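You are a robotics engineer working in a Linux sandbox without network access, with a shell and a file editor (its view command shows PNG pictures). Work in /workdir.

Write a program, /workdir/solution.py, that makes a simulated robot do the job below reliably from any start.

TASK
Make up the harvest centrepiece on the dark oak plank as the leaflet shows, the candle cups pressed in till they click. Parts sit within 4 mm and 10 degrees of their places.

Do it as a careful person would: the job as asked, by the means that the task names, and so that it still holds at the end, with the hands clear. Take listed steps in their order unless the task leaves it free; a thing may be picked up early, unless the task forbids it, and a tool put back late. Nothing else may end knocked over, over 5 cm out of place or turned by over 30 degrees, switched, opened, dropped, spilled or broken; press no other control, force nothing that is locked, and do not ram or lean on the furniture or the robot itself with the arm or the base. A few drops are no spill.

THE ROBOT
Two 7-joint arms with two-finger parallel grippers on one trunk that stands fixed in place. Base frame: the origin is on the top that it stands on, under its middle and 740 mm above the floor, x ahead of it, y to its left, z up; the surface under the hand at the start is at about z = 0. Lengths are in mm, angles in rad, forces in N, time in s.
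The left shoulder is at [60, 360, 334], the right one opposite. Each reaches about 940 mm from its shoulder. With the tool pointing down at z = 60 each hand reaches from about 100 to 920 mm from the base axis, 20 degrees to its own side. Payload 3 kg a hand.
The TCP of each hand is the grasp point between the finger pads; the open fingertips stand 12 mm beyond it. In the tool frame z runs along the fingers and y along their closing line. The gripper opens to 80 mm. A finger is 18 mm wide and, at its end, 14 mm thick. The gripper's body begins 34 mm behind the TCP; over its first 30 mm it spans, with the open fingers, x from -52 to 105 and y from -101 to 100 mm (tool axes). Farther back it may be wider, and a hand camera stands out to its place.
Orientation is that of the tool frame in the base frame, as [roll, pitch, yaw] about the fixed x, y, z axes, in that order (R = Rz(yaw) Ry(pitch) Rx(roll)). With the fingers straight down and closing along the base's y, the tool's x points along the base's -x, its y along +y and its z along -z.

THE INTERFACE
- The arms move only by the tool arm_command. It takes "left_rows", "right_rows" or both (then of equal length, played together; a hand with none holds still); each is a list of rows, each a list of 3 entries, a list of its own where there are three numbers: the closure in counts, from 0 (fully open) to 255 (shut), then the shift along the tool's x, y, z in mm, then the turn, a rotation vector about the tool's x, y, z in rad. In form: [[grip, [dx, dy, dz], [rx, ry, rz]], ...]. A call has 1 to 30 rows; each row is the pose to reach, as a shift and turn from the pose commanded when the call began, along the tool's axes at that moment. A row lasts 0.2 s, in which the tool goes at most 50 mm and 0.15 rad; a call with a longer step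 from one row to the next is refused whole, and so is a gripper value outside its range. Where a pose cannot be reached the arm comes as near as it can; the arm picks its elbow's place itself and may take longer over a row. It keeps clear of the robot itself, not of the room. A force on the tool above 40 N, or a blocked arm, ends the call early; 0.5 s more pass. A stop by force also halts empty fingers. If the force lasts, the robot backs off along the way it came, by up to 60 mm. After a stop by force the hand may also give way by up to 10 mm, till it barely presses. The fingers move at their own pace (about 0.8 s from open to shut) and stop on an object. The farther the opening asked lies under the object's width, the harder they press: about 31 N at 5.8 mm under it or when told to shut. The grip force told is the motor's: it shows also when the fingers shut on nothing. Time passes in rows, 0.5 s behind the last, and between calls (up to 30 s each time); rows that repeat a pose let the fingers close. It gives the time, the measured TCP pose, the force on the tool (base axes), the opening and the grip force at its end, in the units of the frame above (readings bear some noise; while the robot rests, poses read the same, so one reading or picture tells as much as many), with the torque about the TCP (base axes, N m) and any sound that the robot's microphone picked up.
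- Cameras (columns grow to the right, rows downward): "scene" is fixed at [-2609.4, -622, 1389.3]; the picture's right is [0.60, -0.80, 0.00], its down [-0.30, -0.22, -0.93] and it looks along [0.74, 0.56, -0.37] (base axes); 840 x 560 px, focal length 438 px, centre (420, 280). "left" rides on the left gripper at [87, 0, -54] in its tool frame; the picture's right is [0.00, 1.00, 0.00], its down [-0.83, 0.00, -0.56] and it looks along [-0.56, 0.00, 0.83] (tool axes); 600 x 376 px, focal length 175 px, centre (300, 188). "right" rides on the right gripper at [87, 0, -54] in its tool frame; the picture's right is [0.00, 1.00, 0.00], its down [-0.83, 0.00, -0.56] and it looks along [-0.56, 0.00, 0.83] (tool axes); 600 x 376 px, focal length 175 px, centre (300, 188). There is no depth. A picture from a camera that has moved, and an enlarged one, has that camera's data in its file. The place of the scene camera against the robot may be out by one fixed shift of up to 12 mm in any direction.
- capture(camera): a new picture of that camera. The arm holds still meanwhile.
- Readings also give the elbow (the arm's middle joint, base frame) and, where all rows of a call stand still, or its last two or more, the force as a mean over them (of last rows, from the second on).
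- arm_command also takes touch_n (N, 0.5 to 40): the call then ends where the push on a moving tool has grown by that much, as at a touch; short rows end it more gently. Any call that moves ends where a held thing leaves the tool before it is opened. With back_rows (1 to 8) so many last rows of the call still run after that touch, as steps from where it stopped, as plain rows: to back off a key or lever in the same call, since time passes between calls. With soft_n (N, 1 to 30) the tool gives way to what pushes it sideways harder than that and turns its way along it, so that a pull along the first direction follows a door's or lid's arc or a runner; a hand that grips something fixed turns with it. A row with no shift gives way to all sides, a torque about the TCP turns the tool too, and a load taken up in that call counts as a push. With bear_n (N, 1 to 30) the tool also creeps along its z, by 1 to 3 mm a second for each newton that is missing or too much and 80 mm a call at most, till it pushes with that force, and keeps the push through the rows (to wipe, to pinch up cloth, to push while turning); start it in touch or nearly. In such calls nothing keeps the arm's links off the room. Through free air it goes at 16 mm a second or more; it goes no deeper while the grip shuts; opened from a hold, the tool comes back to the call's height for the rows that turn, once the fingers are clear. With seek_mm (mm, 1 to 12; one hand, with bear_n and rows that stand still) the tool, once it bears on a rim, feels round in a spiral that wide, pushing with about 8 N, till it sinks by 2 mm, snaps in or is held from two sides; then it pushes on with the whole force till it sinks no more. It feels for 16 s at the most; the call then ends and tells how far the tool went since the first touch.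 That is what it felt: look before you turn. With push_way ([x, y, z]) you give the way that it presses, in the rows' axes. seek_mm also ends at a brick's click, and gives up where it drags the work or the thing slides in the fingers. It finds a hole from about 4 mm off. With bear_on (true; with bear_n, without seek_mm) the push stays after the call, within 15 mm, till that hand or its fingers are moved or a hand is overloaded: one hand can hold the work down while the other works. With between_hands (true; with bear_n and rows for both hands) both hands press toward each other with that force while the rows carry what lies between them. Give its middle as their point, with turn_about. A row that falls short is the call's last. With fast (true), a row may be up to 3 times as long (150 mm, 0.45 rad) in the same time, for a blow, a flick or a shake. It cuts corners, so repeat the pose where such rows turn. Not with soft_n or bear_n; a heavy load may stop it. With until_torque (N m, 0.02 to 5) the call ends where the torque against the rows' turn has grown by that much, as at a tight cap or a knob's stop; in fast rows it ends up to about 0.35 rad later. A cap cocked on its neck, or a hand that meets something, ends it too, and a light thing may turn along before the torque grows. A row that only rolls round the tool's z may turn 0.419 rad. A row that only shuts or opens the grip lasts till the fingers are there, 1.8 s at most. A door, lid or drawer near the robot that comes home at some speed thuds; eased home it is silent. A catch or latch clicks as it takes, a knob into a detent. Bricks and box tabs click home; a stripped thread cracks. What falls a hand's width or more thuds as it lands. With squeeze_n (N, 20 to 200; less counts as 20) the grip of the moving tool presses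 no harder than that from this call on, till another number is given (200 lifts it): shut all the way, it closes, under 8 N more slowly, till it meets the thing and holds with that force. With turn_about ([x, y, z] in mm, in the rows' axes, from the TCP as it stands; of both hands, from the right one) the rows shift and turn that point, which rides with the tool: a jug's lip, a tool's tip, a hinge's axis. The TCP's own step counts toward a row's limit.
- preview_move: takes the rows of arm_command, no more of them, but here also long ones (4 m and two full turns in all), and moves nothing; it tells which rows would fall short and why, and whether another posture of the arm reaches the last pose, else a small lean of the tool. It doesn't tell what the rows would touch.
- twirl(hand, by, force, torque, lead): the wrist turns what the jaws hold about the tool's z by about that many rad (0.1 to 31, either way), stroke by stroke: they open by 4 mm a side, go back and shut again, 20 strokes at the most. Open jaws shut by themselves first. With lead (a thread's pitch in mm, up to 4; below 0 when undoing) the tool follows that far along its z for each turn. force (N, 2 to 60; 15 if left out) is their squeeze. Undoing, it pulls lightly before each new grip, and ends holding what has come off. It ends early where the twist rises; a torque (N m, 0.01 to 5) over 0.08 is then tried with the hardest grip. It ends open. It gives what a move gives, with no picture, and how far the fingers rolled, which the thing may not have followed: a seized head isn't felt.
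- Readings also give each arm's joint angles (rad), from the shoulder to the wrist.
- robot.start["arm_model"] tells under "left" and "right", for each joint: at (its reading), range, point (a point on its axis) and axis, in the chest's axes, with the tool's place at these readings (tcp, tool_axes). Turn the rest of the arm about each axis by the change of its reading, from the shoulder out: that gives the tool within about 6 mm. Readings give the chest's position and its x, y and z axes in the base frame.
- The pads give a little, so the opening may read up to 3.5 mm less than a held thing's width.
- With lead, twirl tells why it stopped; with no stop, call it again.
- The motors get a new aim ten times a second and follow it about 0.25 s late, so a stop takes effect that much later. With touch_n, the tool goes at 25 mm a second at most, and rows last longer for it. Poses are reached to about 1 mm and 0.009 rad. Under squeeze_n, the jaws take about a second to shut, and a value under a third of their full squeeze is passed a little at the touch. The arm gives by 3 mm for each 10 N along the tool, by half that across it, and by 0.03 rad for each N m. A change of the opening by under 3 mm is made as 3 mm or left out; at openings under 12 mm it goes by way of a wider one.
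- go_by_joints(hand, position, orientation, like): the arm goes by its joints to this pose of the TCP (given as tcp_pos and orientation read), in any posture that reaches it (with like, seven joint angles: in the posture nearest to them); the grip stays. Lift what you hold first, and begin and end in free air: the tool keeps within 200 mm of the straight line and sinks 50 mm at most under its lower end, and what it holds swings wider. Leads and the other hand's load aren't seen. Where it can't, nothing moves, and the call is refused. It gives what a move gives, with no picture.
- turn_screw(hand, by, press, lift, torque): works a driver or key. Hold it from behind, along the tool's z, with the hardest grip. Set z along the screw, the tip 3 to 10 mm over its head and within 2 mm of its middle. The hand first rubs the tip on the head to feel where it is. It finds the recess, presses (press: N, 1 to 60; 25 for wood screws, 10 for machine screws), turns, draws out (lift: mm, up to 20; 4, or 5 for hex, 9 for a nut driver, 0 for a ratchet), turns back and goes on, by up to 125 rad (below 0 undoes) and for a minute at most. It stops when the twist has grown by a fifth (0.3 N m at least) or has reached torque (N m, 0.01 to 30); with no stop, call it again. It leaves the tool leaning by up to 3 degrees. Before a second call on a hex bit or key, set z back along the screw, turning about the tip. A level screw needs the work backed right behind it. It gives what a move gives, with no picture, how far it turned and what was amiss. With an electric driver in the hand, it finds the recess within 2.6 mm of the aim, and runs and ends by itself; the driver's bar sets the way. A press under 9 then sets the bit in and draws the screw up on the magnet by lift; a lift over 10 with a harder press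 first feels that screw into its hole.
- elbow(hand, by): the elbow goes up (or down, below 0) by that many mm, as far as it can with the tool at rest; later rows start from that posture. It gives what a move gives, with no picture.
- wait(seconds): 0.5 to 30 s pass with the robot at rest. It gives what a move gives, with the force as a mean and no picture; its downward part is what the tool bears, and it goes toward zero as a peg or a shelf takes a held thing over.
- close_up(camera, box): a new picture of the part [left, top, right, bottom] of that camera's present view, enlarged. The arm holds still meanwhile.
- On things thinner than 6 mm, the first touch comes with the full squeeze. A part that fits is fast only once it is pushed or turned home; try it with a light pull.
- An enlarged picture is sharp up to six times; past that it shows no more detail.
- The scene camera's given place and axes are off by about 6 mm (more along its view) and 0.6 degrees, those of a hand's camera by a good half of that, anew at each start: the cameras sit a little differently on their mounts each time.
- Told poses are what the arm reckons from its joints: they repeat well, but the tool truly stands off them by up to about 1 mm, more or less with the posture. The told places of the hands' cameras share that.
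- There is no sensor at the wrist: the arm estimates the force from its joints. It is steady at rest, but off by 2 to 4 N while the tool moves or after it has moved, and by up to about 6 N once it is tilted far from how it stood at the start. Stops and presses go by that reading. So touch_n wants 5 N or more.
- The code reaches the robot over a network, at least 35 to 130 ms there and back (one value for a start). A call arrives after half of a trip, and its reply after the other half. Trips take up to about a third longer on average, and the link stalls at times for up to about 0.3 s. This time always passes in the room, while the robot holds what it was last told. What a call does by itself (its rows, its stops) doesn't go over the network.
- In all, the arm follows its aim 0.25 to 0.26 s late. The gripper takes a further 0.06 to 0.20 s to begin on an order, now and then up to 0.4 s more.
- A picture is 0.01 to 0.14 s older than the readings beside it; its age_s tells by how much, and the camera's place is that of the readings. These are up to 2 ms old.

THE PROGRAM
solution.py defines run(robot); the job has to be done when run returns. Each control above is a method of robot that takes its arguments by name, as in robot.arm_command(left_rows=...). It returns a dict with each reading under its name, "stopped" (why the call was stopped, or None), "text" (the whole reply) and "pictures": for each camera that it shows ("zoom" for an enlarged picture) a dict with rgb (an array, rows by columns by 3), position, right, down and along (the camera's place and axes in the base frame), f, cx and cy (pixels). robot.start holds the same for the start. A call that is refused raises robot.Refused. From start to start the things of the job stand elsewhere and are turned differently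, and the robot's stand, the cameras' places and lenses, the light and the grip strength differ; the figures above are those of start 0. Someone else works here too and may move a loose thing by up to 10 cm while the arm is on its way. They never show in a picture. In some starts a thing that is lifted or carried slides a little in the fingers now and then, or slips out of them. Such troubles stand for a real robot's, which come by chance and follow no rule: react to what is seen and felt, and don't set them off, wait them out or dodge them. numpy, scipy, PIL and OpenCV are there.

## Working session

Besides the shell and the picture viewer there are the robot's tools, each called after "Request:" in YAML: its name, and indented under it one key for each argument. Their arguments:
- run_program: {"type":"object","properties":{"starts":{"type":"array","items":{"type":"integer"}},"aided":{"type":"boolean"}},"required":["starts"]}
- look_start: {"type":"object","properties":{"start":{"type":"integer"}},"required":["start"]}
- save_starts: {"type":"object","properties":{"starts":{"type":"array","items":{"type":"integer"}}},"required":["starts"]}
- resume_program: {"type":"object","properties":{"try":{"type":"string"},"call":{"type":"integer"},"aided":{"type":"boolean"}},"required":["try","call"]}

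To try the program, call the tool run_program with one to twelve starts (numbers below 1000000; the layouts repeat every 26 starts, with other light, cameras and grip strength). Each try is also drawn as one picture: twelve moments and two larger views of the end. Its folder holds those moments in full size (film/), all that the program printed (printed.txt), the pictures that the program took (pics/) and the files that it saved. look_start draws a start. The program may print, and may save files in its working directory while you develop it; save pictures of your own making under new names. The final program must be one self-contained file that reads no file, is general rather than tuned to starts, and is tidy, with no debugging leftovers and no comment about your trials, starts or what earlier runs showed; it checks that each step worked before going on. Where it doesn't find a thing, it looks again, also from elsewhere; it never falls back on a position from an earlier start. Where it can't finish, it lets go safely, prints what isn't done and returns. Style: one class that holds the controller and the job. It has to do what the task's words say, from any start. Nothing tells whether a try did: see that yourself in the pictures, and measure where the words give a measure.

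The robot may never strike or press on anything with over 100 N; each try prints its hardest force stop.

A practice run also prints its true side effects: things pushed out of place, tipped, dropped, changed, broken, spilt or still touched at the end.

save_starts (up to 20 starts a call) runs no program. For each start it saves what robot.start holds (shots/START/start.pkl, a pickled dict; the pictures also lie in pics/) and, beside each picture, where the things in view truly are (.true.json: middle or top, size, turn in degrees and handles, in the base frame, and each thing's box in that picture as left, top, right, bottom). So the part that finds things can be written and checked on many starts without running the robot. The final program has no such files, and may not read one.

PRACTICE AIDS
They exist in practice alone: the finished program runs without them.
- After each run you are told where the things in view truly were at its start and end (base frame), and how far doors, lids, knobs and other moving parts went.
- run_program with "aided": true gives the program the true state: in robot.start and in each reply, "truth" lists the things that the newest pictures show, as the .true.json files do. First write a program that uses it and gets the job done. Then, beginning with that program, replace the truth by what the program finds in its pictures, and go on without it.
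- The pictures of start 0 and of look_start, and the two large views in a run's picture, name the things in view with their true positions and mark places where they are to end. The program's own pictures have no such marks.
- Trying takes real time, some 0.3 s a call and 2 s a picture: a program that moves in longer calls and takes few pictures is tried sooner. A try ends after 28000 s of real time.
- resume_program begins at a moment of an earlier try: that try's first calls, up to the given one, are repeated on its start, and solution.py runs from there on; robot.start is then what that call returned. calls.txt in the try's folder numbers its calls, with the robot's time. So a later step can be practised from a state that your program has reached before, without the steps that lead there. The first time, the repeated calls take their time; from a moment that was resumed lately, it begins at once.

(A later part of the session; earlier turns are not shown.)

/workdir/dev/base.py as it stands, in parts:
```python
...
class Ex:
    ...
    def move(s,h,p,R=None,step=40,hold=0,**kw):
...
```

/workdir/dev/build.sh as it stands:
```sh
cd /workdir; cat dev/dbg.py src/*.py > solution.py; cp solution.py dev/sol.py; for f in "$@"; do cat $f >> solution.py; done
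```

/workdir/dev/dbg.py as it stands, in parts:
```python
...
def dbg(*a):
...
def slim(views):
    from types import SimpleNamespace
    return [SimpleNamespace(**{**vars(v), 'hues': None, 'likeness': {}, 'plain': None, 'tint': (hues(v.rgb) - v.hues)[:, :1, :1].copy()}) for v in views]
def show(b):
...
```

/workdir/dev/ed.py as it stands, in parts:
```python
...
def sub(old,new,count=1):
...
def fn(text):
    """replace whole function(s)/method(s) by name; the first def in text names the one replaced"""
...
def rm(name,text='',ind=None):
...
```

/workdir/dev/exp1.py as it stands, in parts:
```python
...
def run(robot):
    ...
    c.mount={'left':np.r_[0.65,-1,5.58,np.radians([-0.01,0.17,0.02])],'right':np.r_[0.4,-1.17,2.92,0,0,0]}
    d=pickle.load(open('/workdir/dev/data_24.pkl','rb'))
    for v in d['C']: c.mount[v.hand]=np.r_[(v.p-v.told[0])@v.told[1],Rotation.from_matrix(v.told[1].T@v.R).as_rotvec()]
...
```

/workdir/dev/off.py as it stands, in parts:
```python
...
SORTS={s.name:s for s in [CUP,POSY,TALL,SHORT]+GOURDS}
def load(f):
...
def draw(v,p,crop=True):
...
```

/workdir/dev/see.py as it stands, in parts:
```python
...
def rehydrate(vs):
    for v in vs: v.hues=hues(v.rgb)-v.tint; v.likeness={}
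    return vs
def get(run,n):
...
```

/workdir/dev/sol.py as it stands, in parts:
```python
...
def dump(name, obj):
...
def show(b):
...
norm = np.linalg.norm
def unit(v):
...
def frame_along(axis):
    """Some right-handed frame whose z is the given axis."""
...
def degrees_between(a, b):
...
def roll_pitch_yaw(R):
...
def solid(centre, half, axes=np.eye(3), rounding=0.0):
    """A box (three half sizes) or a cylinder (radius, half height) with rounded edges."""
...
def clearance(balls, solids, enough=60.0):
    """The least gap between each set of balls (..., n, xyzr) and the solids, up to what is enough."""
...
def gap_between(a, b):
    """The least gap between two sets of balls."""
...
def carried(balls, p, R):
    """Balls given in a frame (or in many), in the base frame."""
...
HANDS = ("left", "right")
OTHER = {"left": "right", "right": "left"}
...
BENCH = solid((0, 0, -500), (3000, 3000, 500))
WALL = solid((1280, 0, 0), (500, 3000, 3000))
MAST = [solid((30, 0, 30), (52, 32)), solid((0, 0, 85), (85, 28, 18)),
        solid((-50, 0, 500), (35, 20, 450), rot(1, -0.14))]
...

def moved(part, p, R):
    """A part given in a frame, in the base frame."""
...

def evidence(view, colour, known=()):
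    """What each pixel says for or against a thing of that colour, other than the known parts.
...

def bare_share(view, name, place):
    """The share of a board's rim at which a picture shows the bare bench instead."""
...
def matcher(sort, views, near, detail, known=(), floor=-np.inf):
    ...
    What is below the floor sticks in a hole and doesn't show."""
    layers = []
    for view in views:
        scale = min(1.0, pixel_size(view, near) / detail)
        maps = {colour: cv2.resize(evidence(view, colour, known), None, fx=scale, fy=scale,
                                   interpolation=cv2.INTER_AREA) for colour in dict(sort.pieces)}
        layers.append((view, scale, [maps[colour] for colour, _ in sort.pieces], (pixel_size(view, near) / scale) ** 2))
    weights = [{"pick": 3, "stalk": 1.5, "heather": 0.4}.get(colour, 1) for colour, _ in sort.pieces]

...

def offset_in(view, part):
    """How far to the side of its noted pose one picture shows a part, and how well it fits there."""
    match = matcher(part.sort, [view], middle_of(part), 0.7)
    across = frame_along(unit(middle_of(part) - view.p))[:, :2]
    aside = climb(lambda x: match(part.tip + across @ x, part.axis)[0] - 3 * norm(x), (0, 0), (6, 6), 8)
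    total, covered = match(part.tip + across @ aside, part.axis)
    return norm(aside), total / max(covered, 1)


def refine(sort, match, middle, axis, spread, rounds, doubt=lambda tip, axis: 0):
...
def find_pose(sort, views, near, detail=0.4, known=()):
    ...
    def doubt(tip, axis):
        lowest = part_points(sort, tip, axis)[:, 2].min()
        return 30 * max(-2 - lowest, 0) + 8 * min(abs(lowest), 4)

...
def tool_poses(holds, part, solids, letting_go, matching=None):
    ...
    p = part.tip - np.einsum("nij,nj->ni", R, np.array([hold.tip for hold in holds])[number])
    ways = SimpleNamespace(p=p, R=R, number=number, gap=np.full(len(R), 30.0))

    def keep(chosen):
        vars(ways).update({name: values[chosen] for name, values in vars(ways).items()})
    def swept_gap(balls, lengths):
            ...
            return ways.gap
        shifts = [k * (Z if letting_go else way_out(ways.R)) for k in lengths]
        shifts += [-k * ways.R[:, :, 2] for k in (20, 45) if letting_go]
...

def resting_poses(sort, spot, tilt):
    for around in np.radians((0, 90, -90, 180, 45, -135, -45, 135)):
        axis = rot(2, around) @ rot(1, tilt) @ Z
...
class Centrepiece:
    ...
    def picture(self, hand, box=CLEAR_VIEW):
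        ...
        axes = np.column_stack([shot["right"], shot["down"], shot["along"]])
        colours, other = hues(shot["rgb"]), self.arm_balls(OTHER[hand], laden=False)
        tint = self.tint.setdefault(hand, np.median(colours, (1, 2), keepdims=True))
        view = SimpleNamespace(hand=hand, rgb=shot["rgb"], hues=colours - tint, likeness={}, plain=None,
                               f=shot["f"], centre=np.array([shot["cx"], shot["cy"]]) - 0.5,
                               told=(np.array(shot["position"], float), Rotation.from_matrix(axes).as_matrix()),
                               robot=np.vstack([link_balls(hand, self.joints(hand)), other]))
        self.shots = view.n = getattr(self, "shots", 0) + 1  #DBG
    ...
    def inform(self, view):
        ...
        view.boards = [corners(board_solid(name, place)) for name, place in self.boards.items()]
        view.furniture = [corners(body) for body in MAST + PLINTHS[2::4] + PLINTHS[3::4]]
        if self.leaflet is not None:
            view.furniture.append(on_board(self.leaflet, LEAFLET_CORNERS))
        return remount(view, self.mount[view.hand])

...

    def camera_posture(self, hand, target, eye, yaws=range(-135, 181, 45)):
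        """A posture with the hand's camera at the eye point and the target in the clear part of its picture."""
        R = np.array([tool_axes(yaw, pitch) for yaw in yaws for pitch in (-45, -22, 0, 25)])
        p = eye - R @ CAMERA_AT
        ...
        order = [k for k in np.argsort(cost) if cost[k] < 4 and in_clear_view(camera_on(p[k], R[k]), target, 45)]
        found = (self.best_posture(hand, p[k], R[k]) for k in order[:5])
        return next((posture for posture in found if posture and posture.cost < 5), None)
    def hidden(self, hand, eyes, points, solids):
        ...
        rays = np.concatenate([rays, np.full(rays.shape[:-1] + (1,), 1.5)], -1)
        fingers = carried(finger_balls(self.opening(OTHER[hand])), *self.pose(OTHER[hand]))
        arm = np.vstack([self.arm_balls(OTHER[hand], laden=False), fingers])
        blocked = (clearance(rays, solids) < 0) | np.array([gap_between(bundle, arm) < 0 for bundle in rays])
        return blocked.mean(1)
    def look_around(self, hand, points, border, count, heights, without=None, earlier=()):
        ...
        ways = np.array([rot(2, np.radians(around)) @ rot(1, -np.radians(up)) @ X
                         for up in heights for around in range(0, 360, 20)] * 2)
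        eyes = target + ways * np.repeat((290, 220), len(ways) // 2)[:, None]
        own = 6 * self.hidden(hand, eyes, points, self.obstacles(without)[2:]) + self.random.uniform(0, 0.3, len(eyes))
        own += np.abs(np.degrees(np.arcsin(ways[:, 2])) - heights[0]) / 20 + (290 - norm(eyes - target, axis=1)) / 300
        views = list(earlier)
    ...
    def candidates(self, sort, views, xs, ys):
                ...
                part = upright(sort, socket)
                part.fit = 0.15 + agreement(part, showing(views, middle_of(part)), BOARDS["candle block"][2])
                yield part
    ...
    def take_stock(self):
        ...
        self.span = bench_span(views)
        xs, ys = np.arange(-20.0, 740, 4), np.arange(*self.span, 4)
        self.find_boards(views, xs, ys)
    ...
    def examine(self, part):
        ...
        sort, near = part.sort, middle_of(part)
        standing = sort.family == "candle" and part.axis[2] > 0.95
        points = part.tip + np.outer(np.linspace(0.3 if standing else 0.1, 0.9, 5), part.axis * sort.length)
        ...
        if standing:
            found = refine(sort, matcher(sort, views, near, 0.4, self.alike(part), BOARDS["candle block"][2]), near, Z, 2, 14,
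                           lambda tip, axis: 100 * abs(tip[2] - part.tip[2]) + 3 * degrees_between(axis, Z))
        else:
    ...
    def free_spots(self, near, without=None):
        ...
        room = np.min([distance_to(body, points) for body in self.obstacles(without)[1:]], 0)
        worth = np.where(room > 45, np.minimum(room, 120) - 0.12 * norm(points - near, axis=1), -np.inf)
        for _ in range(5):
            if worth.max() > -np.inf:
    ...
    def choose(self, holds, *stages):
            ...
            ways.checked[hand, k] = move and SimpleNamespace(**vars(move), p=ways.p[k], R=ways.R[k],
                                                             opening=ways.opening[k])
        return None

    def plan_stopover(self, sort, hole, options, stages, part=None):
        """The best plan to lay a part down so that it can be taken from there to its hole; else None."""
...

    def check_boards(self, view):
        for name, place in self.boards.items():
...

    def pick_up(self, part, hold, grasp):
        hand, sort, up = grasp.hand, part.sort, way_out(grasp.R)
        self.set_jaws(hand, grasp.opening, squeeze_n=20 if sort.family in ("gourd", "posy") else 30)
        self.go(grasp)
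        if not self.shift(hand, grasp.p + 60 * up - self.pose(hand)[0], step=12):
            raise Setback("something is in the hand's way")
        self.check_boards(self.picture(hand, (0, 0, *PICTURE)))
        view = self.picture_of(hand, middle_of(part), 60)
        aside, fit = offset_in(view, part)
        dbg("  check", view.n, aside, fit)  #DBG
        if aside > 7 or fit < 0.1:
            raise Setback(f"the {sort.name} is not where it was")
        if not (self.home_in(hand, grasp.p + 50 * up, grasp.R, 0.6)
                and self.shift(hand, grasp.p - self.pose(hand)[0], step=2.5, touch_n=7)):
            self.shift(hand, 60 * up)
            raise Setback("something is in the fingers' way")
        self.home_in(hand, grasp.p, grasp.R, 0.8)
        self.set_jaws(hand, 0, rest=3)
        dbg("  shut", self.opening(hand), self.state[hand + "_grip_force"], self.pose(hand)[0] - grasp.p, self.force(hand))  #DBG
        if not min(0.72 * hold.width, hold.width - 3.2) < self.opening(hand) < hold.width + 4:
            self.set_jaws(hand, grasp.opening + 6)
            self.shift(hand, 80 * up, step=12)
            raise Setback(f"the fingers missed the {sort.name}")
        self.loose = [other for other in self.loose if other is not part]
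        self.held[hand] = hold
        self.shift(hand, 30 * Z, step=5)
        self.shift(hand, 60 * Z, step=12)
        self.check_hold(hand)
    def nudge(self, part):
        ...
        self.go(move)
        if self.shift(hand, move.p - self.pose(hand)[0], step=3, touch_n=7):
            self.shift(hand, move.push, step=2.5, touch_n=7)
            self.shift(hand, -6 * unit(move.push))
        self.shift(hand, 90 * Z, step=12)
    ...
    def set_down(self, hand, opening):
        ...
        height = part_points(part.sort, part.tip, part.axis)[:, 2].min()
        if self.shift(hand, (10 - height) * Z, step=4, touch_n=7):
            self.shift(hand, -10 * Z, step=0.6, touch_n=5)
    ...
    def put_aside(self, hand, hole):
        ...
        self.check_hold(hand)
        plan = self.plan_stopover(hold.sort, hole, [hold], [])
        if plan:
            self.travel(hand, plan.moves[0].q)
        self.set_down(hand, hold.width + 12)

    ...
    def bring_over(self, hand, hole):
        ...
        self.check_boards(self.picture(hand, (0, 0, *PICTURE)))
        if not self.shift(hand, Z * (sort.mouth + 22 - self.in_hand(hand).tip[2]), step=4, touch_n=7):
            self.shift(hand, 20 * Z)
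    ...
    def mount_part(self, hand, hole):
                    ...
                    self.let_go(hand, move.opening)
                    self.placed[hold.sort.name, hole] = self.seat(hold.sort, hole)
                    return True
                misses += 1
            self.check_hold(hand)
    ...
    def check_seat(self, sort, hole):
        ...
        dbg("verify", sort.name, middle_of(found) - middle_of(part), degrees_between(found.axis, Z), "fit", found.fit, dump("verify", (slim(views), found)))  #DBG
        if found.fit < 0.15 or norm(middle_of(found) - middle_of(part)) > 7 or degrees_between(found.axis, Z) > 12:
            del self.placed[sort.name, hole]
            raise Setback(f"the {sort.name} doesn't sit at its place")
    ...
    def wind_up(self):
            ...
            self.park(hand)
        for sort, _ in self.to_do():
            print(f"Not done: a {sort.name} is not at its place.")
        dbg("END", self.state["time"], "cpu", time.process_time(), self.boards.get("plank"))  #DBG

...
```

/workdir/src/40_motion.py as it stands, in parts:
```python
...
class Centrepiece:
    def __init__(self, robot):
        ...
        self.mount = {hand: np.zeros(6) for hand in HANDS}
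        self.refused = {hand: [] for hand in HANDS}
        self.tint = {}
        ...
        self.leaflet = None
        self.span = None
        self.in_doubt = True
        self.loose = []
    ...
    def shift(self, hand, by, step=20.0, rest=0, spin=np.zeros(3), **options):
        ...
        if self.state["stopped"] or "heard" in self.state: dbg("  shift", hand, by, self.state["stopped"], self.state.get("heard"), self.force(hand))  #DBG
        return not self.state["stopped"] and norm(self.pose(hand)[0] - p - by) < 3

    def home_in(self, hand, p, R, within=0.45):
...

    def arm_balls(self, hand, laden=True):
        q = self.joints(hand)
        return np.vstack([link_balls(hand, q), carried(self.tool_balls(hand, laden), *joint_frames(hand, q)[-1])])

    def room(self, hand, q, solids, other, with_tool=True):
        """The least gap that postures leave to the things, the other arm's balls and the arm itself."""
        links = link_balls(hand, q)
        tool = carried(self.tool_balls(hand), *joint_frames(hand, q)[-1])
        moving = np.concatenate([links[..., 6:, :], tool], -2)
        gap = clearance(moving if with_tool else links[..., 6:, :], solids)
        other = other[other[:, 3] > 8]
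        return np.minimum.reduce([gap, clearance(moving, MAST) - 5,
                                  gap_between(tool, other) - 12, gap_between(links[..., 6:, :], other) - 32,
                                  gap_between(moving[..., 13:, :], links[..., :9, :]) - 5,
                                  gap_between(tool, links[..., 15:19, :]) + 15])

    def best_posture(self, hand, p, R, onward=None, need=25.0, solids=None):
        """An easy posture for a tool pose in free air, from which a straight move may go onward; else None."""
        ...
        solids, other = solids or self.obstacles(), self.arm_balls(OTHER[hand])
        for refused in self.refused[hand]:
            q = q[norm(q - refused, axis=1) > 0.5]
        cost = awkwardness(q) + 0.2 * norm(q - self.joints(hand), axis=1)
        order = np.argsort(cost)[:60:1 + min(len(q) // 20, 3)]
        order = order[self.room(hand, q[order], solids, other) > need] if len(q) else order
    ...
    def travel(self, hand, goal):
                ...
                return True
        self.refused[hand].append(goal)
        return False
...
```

View /workdir/v/b.png

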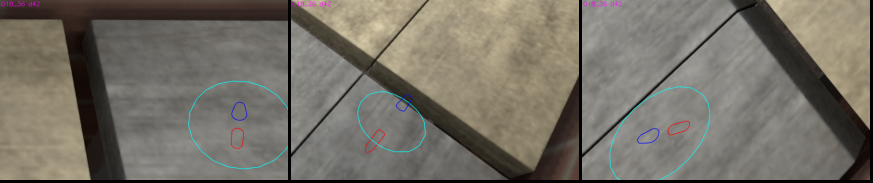

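```bash
cd /workdir && cat > /tmp/e5.py <<'EOF'
import sys; sys.path.insert(0,'/workdir/dev')
from ed import *
# colours
fn('''
def evidence(view, colour, known=(), aloft=False):
    """What each pixel says for or against a thing of that colour, other than the known parts.

    What may hide the thing says little, as the boards may unless it is aloft. So do the leaflet, the robot
    and the room beyond the bench, which share some colours with the parts."""
    like = likeness(view, colour)
    if colour == "cream":
        view.plain = smoothness(view) if view.plain is None else view.plain
        like = np.where(silhouette(view, view.boards), like, np.minimum(like, 0.6 * view.plain))
    if colour in ("white", "green", "heather"):
        if view.foreign is None:
            view.foreign = silhouette(view, view.furniture, view.robot) | ~over_bench(view)
        like = np.where(view.foreign, np.minimum(like, 0.15 * (colour != "heather")), like)
    if known:
        taken = silhouette(view, [part_points(part.sort, part.tip, part.axis) for part in known])
        like = np.where(taken, np.minimum(like, 0.15), like)
    backdrop = likeness(view, "wood" if colour == "cream" else "bench") > 0
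    if aloft:
        backdrop |= likeness(view, "wood") > 0
    return np.where((like < 0) & ~backdrop, 0.4 * like, like)
''')
sub('''def evidence(view, colour''','''def over_bench(view):
    """The pixels that look down on the robot's own bench."""
    rows, columns = np.indices(view.rgb.shape[:2])
    rays = np.dstack([columns - view.centre[0], rows - view.centre[1], view.f + 0 * rows]) @ view.R.T
    x, y, _ = np.moveaxis(view.p + rays * view.p[2] / np.maximum(-rays[..., 2:], 1e-3), -1, 0)
    return (x < BENCH_DEPTH) & (view.span[0] + 10 < y) & (y < view.span[1] - 10)


def evidence(view, colour''')
sub('WALL = solid(','BENCH_DEPTH = 740\nWALL = solid(')
sub('np.arange(-20.0, 740, 4)','np.arange(-20.0, BENCH_DEPTH, 4)')
sub('        self.span = None\n','        self.span = (-1000.0, 1000.0)\n')
sub('''        return remount(view, self.mount[view.hand])''','''        view.span, view.foreign = self.span, None
        return remount(view, self.mount[view.hand])''')
sub('cv2.resize(evidence(view, colour, known), None, fx=scale, fy=scale,','cv2.resize(evidence(view, colour, known, near[2] > 55), None, fx=scale, fy=scale,')
sub('return 30 * max(-2 - lowest, 0) + 8 * min(abs(lowest), 4)','return 30 * max(-2 - lowest, lowest - 60, 0) + 8 * min(abs(lowest), 4)')
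fn('''
def offset_in(view, part):
    """How far to the side of its noted pose one picture shows a part, and how well it fits there."""
    match = matcher(part.sort, [view], middle_of(part), 0.7, floor=socket_level(part))
    across = frame_along(unit(middle_of(part) - view.p))[:, :2]
    aside = across @ climb(lambda x: match(part.tip + across @ x, part.axis)[0] - 5 * norm(x), (0, 0), (6, 6), 8)
    total, covered = match(part.tip + aside, part.axis)
    return norm(aside), total / max(covered, 1)
''')
sub('''def moved(part, p, R):''','''def socket_level(part):
    """The level below which a loose part is hidden, as a candle is in its block."""
    return BOARDS["candle block"][2] if part.sort.family == "candle" and part.axis[2] > 0.95 else -np.inf


def moved(part, p, R):''')
sub('standing = sort.family == "candle" and part.axis[2] > 0.95','standing = socket_level(part) > 0')
sub('''            found = refine(sort, matcher(sort, views, near, 0.4, self.alike(part), BOARDS["candle block"][2]), near, Z, 2, 14,
''','''            match = matcher(sort, views, near, 0.4, self.alike(part), socket_level(part))
            found = refine(sort, match, near, Z, 2, 14,
''')
sub('showing(views, middle_of(part)), BOARDS["candle block"][2])','showing(views, middle_of(part)), socket_level(part))')
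sub('if aside > 7 or fit < 0.1:','if aside > 8 or fit < 0.1:')
rm('check_boards'); rm('bare_share')
sub('        self.check_boards(self.picture(hand, (0, 0, *PICTURE)))\n','',2)
# robot outline
fn('''
    def tool_balls(self, hand):
        balls = [PALM, finger_balls(self.opening(hand))[::3]]
        if self.held[hand]:
            balls.append(part_balls(self.held[hand]))
        return np.vstack(balls)
''')
fn('''
    def arm_balls(self, hand, laden=True):
        q = self.joints(hand)
        tool = self.tool_balls(hand) if laden else np.vstack([PALM, finger_balls(self.opening(hand)) + (0, 0, 0, 1.5)])
        return np.vstack([link_balls(hand, q), carried(tool, *self.pose(hand))])
''')
sub('''        fingers = carried(finger_balls(self.opening(OTHER[hand])), *self.pose(OTHER[hand]))
        arm = np.vstack([self.arm_balls(OTHER[hand], laden=False), fingers])
''','''        arm = self.arm_balls(OTHER[hand], laden=False)
''')
fn('''
    def room(self, hand, q, solids, other, with_tool=True):
        """The least gap that postures leave to the things and, beyond the robot's own margins, to the robot."""
        links, other = link_balls(hand, q), other[other[:, 3] > 7]
        trunk, arm = links[..., :9, :], links[..., 6:, :]
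        tool = carried(self.tool_balls(hand), *joint_frames(hand, q)[-1])
        return np.minimum.reduce([
            clearance(arm, solids), clearance(tool, solids if with_tool else []),
            clearance(arm, MAST, 90) - 28, clearance(tool, MAST) - 5,
            gap_between(arm, other) - 32, gap_between(tool, other) - 12,
            gap_between(links[..., 19:, :], trunk) - 10, gap_between(tool, trunk) - 28,
            gap_between(tool, links[..., 15:19, :]) + 15, 300 * (q[..., 1] + 1.05)])
''')
# remembered failures
sub('''        for refused in self.refused[hand]:
            q = q[norm(q - refused, axis=1) > 0.5]
        cost = awkwardness(q) + 0.2 * norm(q - self.joints(hand), axis=1)
''','''        failures = sum(norm(p - at) < 40 and norm(R - axes) < 0.5 for at, axes in self.failed[hand])
        cost = awkwardness(q) + 0.2 * norm(q - self.joints(hand), axis=1) + 4 * failures
''')
sub('self.refused = {hand: [] for hand in HANDS}','self.failed = {hand: [] for hand in HANDS}')
sub('self.refused[hand].append(goal)','self.failed[hand].append(joint_frames(hand, goal)[-1])')
sub('''        return not self.state["stopped"] and norm(self.pose(hand)[0] - p - by) < 3
''','''        if not self.state["stopped"] and norm(self.pose(hand)[0] - p - by) > 4 and norm(by) > 12: T = carried(self.tool_balls(hand), *self.pose(hand)); dbg("SHORT", hand, by, self.pose(hand)[0] - p - by, "own", gap_between(T, link_balls(hand, self.joints(hand))[:9]), "other", gap_between(T, self.arm_balls(OTHER[hand])), gap_between(link_balls(hand, self.joints(hand))[6:], self.arm_balls(OTHER[hand])), "plinth", float(clearance(T, PLINTHS)), "mast", float(clearance(T, MAST)), "joint", joint_room(self.joints(hand)).min())  #DBG
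        return not self.state["stopped"] and norm(self.pose(hand)[0] - p - by) < 3

    def feel_to(self, hand, p, step):
        """Move the tool to a point, but not past a touch that recurs at one place; tell whether it got there."""
        for _ in range(4):
            before = self.pose(hand)[0]
            if self.shift(hand, p - before, step=step, touch_n=7):
                break
            self.check_hold(hand)
            if norm(self.pose(hand)[0] - before) < 2:
                break
            step = min(step, 1.5)
        return norm(self.pose(hand)[0] - p) < 3
''')
sub('''        worth = np.where(room > 45, np.minimum(room, 120) - 0.12 * norm(points - near, axis=1), -np.inf)
''','''        cramped = sum(np.maximum(320 - norm((points - shoulder(hand))[:, :2], axis=1), 0) for hand in HANDS)
        worth = np.minimum(room, 120) - 0.12 * norm(points - near, axis=1) - 0.4 * cramped
        worth[room < 45] = -np.inf
''')
sub('def plan_stopover(self, sort, hole, options, stages, part=None):','def plan_stopover(self, sort, hole, options, stages, part=None, height=0):')
sub('resting_poses(sort, spot, tilt):\n                    plan','resting_poses(sort, spot + height * Z, tilt):\n                    plan')
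sub('''        plan = self.plan_stopover(hold.sort, hole, [hold], [])
        if plan:
            self.travel(hand, plan.moves[0].q)
''','''        for height in (0, 6, 14):
            plan = self.plan_stopover(hold.sort, hole, [hold], [], height=height)
            if plan and self.travel(hand, plan.moves[0].q):
                break
''')
# approach
fn('''
def way_out(R, sideways):
    """The direction in which open fingers leave what lies between them: the steepest, or along the fingers."""
    return -R[..., 2] if sideways else unit(Z - R[..., 2:, 1] * R[..., :, 1])
''')
sub('way_out(ways.R)','way_out(ways.R, sideways)',2)
sub('''    ways = SimpleNamespace(p=p, R=R, number=number, gap=np.full(len(R), 30.0))
''','''    ways = SimpleNamespace(p=p, R=R, number=number, gap=np.full(len(R), 30.0))
    sideways = part.axis[2] > 0.5 and holds[0].width < 20
''')
sub('''                                                             opening=ways.opening[k])''','''                                                             up=unit(ways.up[k]), opening=ways.opening[k])''')
fn('''
    def pick_up(self, part, hold, grasp):
        hand, sort, up = grasp.hand, part.sort, grasp.up
        self.set_jaws(hand, grasp.opening, squeeze_n=20 if sort.family in ("gourd", "posy") else 30)
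        self.go(grasp)
        self.shift(hand, grasp.p + 60 * up - self.pose(hand)[0], step=8)
        view = self.picture_of(hand, middle_of(part), 60)
        aside, fit = offset_in(view, part)
        dbg("  check", view.n, aside, fit)  #DBG
        if aside > 8 or fit < 0.1:
            self.failed[hand].append((grasp.p + 85 * up, grasp.R))
            raise Setback(f"the {sort.name} is not where it was")
        if self.home_in(hand, grasp.p + 55 * up, grasp.R, 0.6) and self.feel_to(hand, grasp.p, 2.5):
            self.home_in(hand, grasp.p, grasp.R, 0.8)
            self.set_jaws(hand, 0, rest=3)
        dbg("  shut", self.opening(hand), self.state[hand + "_grip_force"], self.pose(hand)[0] - grasp.p, self.force(hand))  #DBG
        if not min(0.72 * hold.width, hold.width - 3.2) < self.opening(hand) < hold.width + 4:
            self.failed[hand].append((grasp.p + 85 * up, grasp.R))
            self.set_jaws(hand, grasp.opening + 6, rest=2)
            self.shift(hand, grasp.p + 85 * up - self.pose(hand)[0], step=8)
            raise Setback(f"the fingers didn't get round the {sort.name}")
        self.loose = [other for other in self.loose if other is not part]
        self.held[hand] = hold
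        self.shift(hand, 30 * Z, step=5)
        self.shift(hand, 60 * Z, step=12)
        self.check_hold(hand)
''')
sub('''        if self.shift(hand, move.p - self.pose(hand)[0], step=3, touch_n=7):
            self.shift(hand, move.push, step=2.5, touch_n=7)
''','''        if self.feel_to(hand, move.p, 3):
            self.feel_to(hand, move.p + move.push, 2.5)
''')
sub('if self.shift(hand, (10 - height) * Z, step=4, touch_n=7):','if self.feel_to(hand, self.pose(hand)[0] + (10 - height) * Z, 4):')
sub('if not self.shift(hand, Z * (sort.mouth + 22 - self.in_hand(hand).tip[2]), step=4, touch_n=7):','if not self.feel_to(hand, self.pose(hand)[0] + Z * (sort.mouth + 22 - self.in_hand(hand).tip[2]), 4):')
sub('''                    self.placed[hold.sort.name, hole] = self.seat(hold.sort, hole)
''','''                    self.placed[hold.sort.name, hole] = self.seat(hold.sort, hole)
                    self.failed = {hand: [] for hand in HANDS}
''')
sub('''        if found.fit < 0.15 or norm(middle_of(found) - middle_of(part)) > 7 or degrees_between(found.axis, Z) > 12:
''','''        off = norm((middle_of(found) - middle_of(part)) * (1, 1, 0.5))
        if found.fit < 0.15 or off > 6 or degrees_between(found.axis, Z) > 13:
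''')
sub('''        for sort, _ in self.to_do():
            print(f"Not done: a {sort.name} is not at its place.")
''','''        if self.to_do():
            print("Not done: " + ", ".join(f"the {sort.name} in hole {hole + 1}" for sort, hole in self.to_do()) + ".")
''')
EOF
python3 /tmp/e5.py && sed -i "s/'plain': None,/'plain': None, 'foreign': None,/" dev/dbg.py && sed -i 's/v.likeness={}$/v.likeness={}; v.foreign=None; v.span=getattr(v,"span",(-740,740))/' dev/see.py && sh dev/build.sh && cd dev && cat > t_m.py <<'EOF'
from see import *
for run,ns in (('018_46',(9,10,17,18)),('017_36',(4,11))):
  for n in ns:
    vs,part=get(run,n); rehydrate(vs); sort=SORTS[part.sort.name]; part.sort=sort
    rough,fine=(matcher(sort,vs,middle_of(part),d) for d in (.9,.25))
    f=max((refine(sort,rough,middle_of(part),part.axis,s,10) for s in (2,6,4)),key=lambda p:p.score); f=refine(sort,fine,middle_of(f),f.axis,.8,14)
    print(n,part.tip,f.tip,degrees_between(f.axis,Z),f.fit)
vs=rehydrate(get('018_36',41)); print(bench_span(vs))
for r in ('018_49','018_46','018_12','018_48','018_29'):
    vs=rehydrate(get(r,1)); sp=bench_span(vs); xs=np.arange(600.,800,5); sh=overhead(vs,[np.maximum(likeness(v,'bench'),0) for v in vs],grid(xs,np.arange(*sp,5))).mean(1); print(sp,xs[sh<.12].min())
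EOF
python3 t_m.py; cd ..; grep -h "measured\|NO MEAS" runs/018*/log.txt | grep -v heather | awk '{ if ($0~/NO MEAS/) n++; else m++} END{print n,m}'; grep -h "final" runs/018_start29/log.txt | awk '{printf "%s ",$NF}'; sh dev/lg.sh 018_29 | sed -n '/== white/,$p' | grep "measured\|push\|verify\|shut\|NO M" | cut -c1-120
```

```text
9 [176.08 223.64  51.46] [178.2  221.67  63.01] 12.900564965354105 0.41360183273142986
10 [183.66 226.64  80.07] [184.14 227.18  80.25] 7.347377594724378 0.6655665784398972
17 [176.15 226.14  48.97] [177.79 225.5   62.75] 9.318300813588557 0.13029255904765344
18 [185.48 225.13  80.71] [185.96 225.11  80.98] 8.067828137715486 0.5621298372500486
4 [ 140.11 -199.69   67.83] [ 139.8  -200.91   67.16] 1.0264912317961796 0.2582235835281287
11 [ 297.59 -144.27   67.79] [ 297.7  -144.39   68.07] 0.9706992414196487 0.08948157314247375
(np.float64(-730.0), np.float64(525.0))
(np.float64(-830.0), np.float64(430.0)) 720.0
(np.float64(-490.0), np.float64(780.0)) 720.0
(np.float64(-530.0), np.float64(730.0)) 720.0
(np.float64(-625.0), np.float64(630.0)) 720.0
(np.float64(-730.0), np.float64(525.0)) 720.0
13 34
0.09 0.31 0.53 0.75 0.57 0.77 0.84 0.46 0.77 shut 42.6 18.6 [-0.09 0.28 0.3] [-1.21 -0.29 0.12]
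shut 42.9 17.4 [-0.16 0.54 0.1] [0.5 -1.06 -0.57]
measured white gourd [0.65 -0.68 0.74] 2.22 fit 0.33 open 42.6 sep 52 33
 push 2.6/2 1.2/1 0.8/4
verify white gourd [0.2 0.24 -0.26] 0.94 fit 0.81 34
shut 43.6 16.8 [-0.03 -0.12 -0.38] [-1.52 0.02 0.66]
measured orange gourd [1.02 0.02 0.07] 0.19 fit 0.3 open 43.6 sep 52 36
 push 2.3/-0 1.0/0 -0.1/1 -1.1/1 -1.2/8
verify orange gourd [0.64 1.12 -0.6] 3.56 fit 0.72 37
shut 42.9 17.7 [-0.03 0.09 0.21] [-0.85 -0.52 0.73]
shut 42.6 17.6 [0.05 -0.56 0.47] [-0.69 -0.64 3.08]
measured green gourd [-0.16 -0.35 -0.09] 0.47 fit 0.08 open 42.6 sep 52 40
 push 2.2/1 0.6/1 -0.2/2 -0.2/6
verify green gourd [-0.04 -1.45 -1.4] 3.34 fit 0.52 41
shut 4.6 20.9 [0.64 -0.28 1.99] [-0.73 -3.81 -0.84]
shut 41.6 18.1 [0.32 -0.18 -0.59] [0.8 -1.4 -1.98]
NO MEASURE 1
measured striped gourd [-0.39 0.37 1.23] 4.12 fit 0.46 open 41.2 sep 95 48
 push 1.5/0 0.5/2 -0.4/1 -1.3/1 -2.2/3 -2.2/15
verify striped gourd [-0.02 -0.15 -0.89] 1.17 fit 0.69 49
verify heather posy [-1.52 -1.41 1.69] 6.64 fit 0.57 50
```

```bash
cd /workdir/dev && cat > t_m.py <<'EOF'
from see import *
L=[]
def ev(v,c): return np.dstack([(127+127*evidence(v,c,(),True)).astype(np.uint8)]*3)[::-1,::-1]
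for run,n,cs in (('018_46',9,('tube','heather')),('018_29',40,('green','pick')),('018_29',33,('white','pick'))):
    vs,part=get(run,n); rehydrate(vs)
    for v in vs: L+=[draw(v,part,False)[::-1,::-1]]+[ev(v,c) for c in cs]
save(tile(L,6,.48))
EOF
python3 t_m.py
```

```text
(no output)
```

View /workdir/v/b.png

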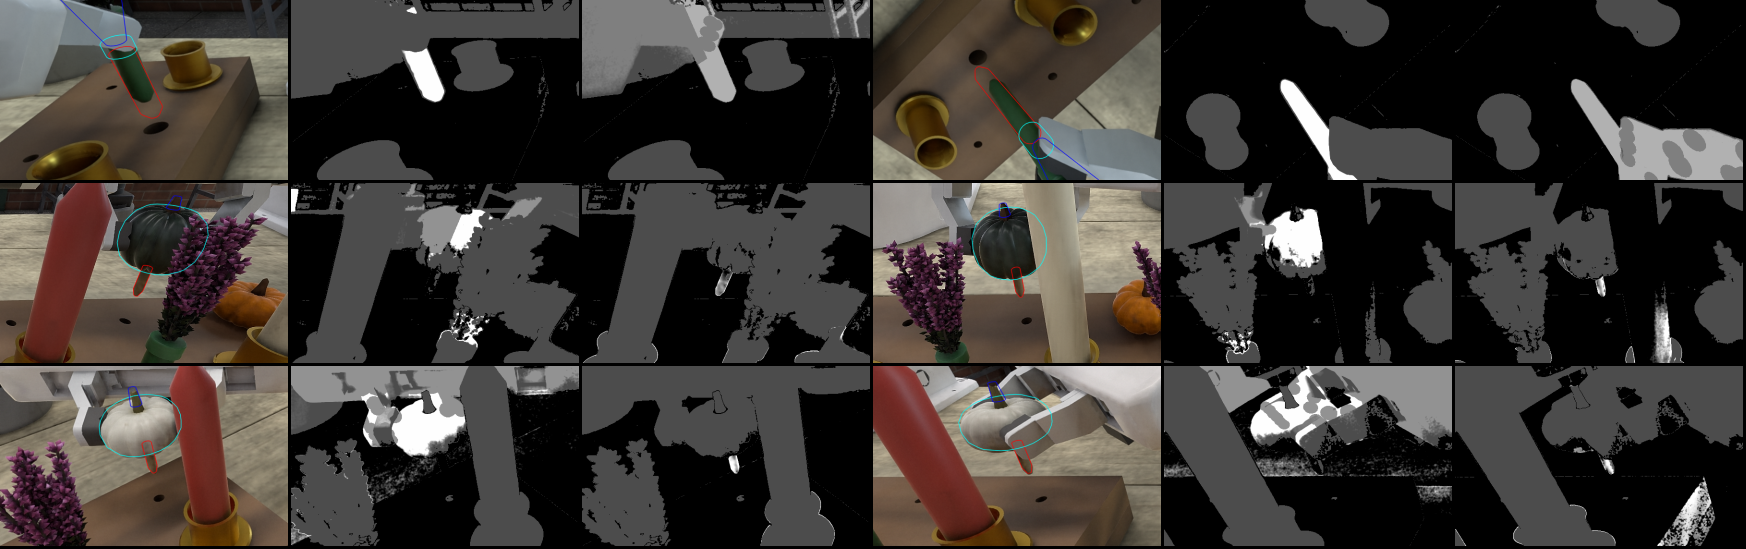

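```bash
cd /workdir && cat > /tmp/e6.py <<'EOF'
import sys; sys.path.insert(0,'/workdir/dev')
from ed import *
sub('BENCH_DEPTH = 740','BENCH_DEPTH = 720')
sub('''    layers = []
    for view in views:
        scale''','''    layers, aloft = [], near[2] > 55
    for view in views:
        scale''')
sub('known, near[2] > 55), None','known, aloft), None')
sub('"heather": 0.4}.get','"heather": 0.4 * (near[2] < 80)}.get')
sub('''        colours, other = hues(shot["rgb"]), self.arm_balls(OTHER[hand], laden=False)
''','''        colours, other = hues(shot["rgb"]), self.arm_balls(OTHER[hand], laden=False)
        fingers = carried(finger_balls(self.opening(OTHER[hand])), *self.pose(OTHER[hand]))[:, None]
''')
sub('''robot=np.vstack([link_balls(hand, self.joints(hand)), other]))''','''robot=np.vstack([link_balls(hand, self.joints(hand)), other[:-len(fingers)]]),
                               fingers=(fingers[..., :3] + (fingers[..., 3:] + 1) * directions(12)).reshape(2, -1, 3))''')
sub('view.furniture = [corners(body) for body in MAST + PLINTHS[2::4] + PLINTHS[3::4]]','view.furniture = [*view.fingers, *map(corners, MAST + PLINTHS[2::4] + PLINTHS[3::4])]')
EOF
python3 /tmp/e6.py && sh dev/build.sh && cd dev && cat > t_watch.py <<'EOF'
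from t_plan import *
def setq(c,h,q,op=None):
    p,R=joint_frames(h,q)[-1]; c.state.update({h+'_tcp_pos':p,h+'_orientation':roll_pitch_yaw(R),h+'_joint angles':q})
    if op: c.state[h+'_opening']=op
def cases(f):
    d=load(f); c=mock(); c.boards=d['B']; c.leaflet=d['leaflet']; c.span=bench_span(d['S']); out=[]
    c.loose=[SimpleNamespace(sort=SORTS[p.sort.name],tip=p.tip,axis=p.axis) for p,g,_ in FITS if g==f]+[upright(s,t) for s,t in zip((TALL,SHORT,SHORT),on_board(c.boards['candle block'],CANDLE_SOCKETS))]
    for s,h in sum(STEPS,[]):
        seat=c.seat(s,h); part=min([p for p in c.loose if p.sort is s],key=lambda p:norm(p.tip-seat.tip)); g=c.plan_grasp(part,h)
        c.loose=[p for p in c.loose if p is not part]
        if g and g.direct: out.append(pickle.dumps((c.boards,c.leaflet,c.span,c.loose,c.placed,g,h)))
        if not g or g.cost>12: print(f,s.name,show(g))
        c.placed[s.name,h]=seat
    return out
def watch(b):
    c=mock(); c.boards,c.leaflet,c.span,c.loose,c.placed,g,h=pickle.loads(b); s=g.hold.sort
    q=follow(g.hand,g.moves[1].q,Z*(s.mouth+22-s.seat-85))[0]; setq(c,g.hand,q,g.hold.width); c.held[g.hand]=g.hold
    c.travel=lambda hand,q:(setq(c,hand,q),True)[1]; c.picture_of=lambda hand,*a:camera_on(*c.pose(hand))
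    part=c.in_hand(g.hand); holes=on_board(c.boards['plank'],HOLES); mark=min(holes[c.free_holes()],key=lambda o:norm(o-holes[h]))+3*Z
    pts=np.vstack([part.tip+np.outer((0,6,12,20,min(s.middle,50)),part.axis),mark]); t=time.time()
    v=c.look_around(OTHER[g.hand],pts,35,2,eval(sys.argv[2] if s.family=='candle' else sys.argv[1]))
    return s.family[:2],len(v),c.hidden(OTHER[g.hand],np.array([x.p for x in v]),pts,c.obstacles()[2:]).max() if v else 0,time.time()-t
if __name__=='__main__':
    if not os.path.exists('cases.pkl'): pickle.dump(sum(Pool(2).map(cases,sorted(glob.glob('data_*.pkl'))),[]),open('cases.pkl','wb'))
    r=Pool(2).map(watch,pickle.load(open('cases.pkl','rb'))); print(sorted(Counter((a,b) for a,b,_,_ in r).items()),'hidden>.4',sum(x[2]>.4 for x in r),'t',np.mean([x[3] for x in r]))
EOF
python3 t_watch.py 24,35 42,30,54; python3 t_watch.py 24,35,46 42,30,54
```

```text
data_12.pkl heather posy R13/l12,11/a88/s0/h1.1/o18/w15
data_12.pkl white gourd R25/l39,22/a-40/s0/h0.0/o18/w46
data_24.pkl green gourd R12/l39,40/a104/s0/h0.1/o18/w44
data_44.pkl orange gourd L13/l9,13/a-48/s20/h0.8/o18/w47
data_29.pkl white gourd R13/l18,30/a-120/s0/h0.0/o18/w46
data_29.pkl striped gourd R23/l51,38/a-136/s-38/h4.1/o18/w46
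data_33.pkl striped gourd R12/l33,50/a112/s0/h0.6/o18/w46
data_36.pkl white gourd R14/l41,34/a-96/s0/h0.1/o18/w46
data_39.pkl green gourd R14/l29,61/a128/s20/h2.0/o6/w44
data_48.pkl heather posy R14/l10,20/a80/s0/h1.1/o18/w15
data_48.pkl green gourd L15/l24,47/a112/s38/h3.5/o18/w44
data_49.pkl white gourd R12/l53,26/a-88/s0/h1.1/o18/w46
[(('ca', 2), 30), (('cu', 0), 2), (('cu', 1), 7), (('cu', 2), 21), (('go', 0), 3), (('go', 1), 5), (('go', 2), 17), (('po', 0), 1), (('po', 1), 4), (('po', 2), 7)] hidden>.4 9 t 0.4575122779177636
[(('ca', 2), 30), (('cu', 0), 1), (('cu', 1), 6), (('cu', 2), 23), (('go', 0), 2), (('go', 1), 3), (('go', 2), 20), (('po', 0), 1), (('po', 1), 1), (('po', 2), 10)] hidden>.4 7 t 0.5075722723892054
```

```bash
cd /workdir/dev && cp sol.py sol0.py && try(){ cp sol0.py sol.py; sed -i "$1" sol.py; echo "$1"; python3 t_watch.py 24,35,46 42,30,54; }; 
try 's/for pitch in (-45, -22, 0, 25)/for pitch in (-60, -45, -22, 0, 25)/'
try 's/for pitch in (-45, -22, 0, 25)/for pitch in (-60, -45, -22, 0, 25)/; s/for k in order\[:5\]/for k in order[:12]/; s/yaws=range(-135, 181, 45)/yaws=range(-160, 181, 20)/'
try 's/for around in range(0, 360, 20)\] \* 2/for around in range(0, 360, 20)] * 3/; s/np.repeat((290, 220), len(ways) \/\/ 2)/np.repeat((290, 220, 380), len(ways) \/\/ 3)/; s/+ (290 - norm(eyes - target, axis=1))/+ abs(290 - norm(eyes - target, axis=1))/'
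cp sol0.py sol.py
```

```text
s/for pitch in (-45, -22, 0, 25)/for pitch in (-60, -45, -22, 0, 25)/
[(('ca', 2), 30), (('cu', 1), 4), (('cu', 2), 26), (('go', 1), 4), (('go', 2), 21), (('po', 0), 1), (('po', 2), 11)] hidden>.4 4 t 0.6314731160390008
s/for pitch in (-45, -22, 0, 25)/for pitch in (-60, -45, -22, 0, 25)/; s/for k in order\[:5\]/for k in order[:12]/; s/yaws=range(-135, 181, 45)/yaws=range(-160, 181, 20)/
[(('ca', 2), 30), (('cu', 1), 1), (('cu', 2), 29), (('go', 1), 1), (('go', 2), 24), (('po', 2), 12)] hidden>.4 4 t 1.1965988247664934
s/for around in range(0, 360, 20)\] \* 2/for around in range(0, 360, 20)] * 3/; s/np.repeat((290, 220), len(ways) \/\/ 2)/np.repeat((290, 220, 380), len(ways) \/\/ 3)/; s/+ (290 - norm(eyes - target, axis=1))/+ abs(290 - norm(eyes - target, axis=1))/
[(('ca', 2), 30), (('cu', 1), 1), (('cu', 2), 29), (('go', 1), 1), (('go', 2), 24), (('po', 2), 12)] hidden>.4 5 t 0.47081458199884474
```

```bash
cd /workdir && cat > /tmp/e7.py <<'EOF'
import sys; sys.path.insert(0,'/workdir/dev')
from ed import *
sub('for pitch in (-45, -22, 0, 25)','for pitch in (-60, -45, -22, 0, 25)'); sub('for k in order[:5]','for k in order[:8]'); sub('yaws=range(-135, 181, 45)','yaws=range(-150, 181, 30)')
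sub('for around in range(0, 360, 20)] * 2','for around in range(0, 360, 20)] * 3'); sub('np.repeat((290, 220), len(ways) // 2)[:, None]','ranges[:, None]')
sub('        eyes = target + ways * ranges','        ranges = np.repeat((290, 220, 380), len(ways) // 3)\n        eyes = target + ways * ranges')
sub('+ (290 - norm(eyes - target, axis=1)) / 300','+ np.abs(ranges - 280) / 200')
sub('clearance(arm, MAST, 90) - 28, clearance(tool, MAST) - 5,','clearance(links[..., 6:15, :], MAST, 90) - 28, clearance(tool, MAST) - 5,')
EOF
python3 /tmp/e7.py && sh dev/build.sh && cd dev && cat > t_12.py <<'EOF'
from t_why import *
c,part,seat,d=setup(12,8); H=holds(part.sort,part.sort.grips[0]); w=tool_poses(H,seat,c.obstacles(part),True); print(len(w.p),np.sort(w.cost['left'])[:5],np.sort(w.cost['right'])[:5],show(c.choose(H,w)))
print(show(c.plan_grasp(part,5)))
for n,k in ((36,3),(46,3),(46,4),(39,10),(29,11),(44,9),(36,0)):
    c,part,seat,d=setup(n,k); t=time.time(); m=c.plan_nudge(part); print(n,part.sort.name,middle_of(part),m and (m.hand,m.p,m.push,round(m.cost,1)),round(time.time()-t,1))
EOF
python3 t_12.py
```

```text
18 [7.49 8.07 8.74  inf  inf] [2.45 2.62 2.62 2.62 2.67] R5/l16/a-16/s0/h0.1/o12/w46
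R7/l15,16/a-16/s0/h0.1/o18/w46
36 heather posy [ 602.17 -387.76    9.83] ('right', array([ 589.82, -365.46,   16.39]), array([-21.63, -66.57,   0.  ]), np.float64(0.6)) 6.4
46 heather posy [384.68  63.2    9.16] ('right', array([320.63,  51.97,  16.05]), array([ 67.61, -18.12,   0.  ]), np.float64(0.7)) 6.2
46 heather posy [ 225.92 -118.23    9.46] ('left', array([ 225.47, -155.54,   16.11]), array([-70.,   0.,   0.]), np.float64(1.1)) 2.5
39 green gourd [472.3    5.97  22.92] ('right', array([475.99, -47.14,  16.  ]), array([-8.53, 69.48,  0.  ]), np.float64(1.0)) 5.4
29 striped gourd [  85.62 -482.43   20.  ] None 3.0
44 orange gourd [ 224.08 -142.89   21.19] ('left', array([252.4 , -99.48,  16.11]), array([-35.  , -60.62,   0.  ]), np.float64(0.8)) 2.0
36 candle cup [84.   73.36 28.59] None 2.2
```

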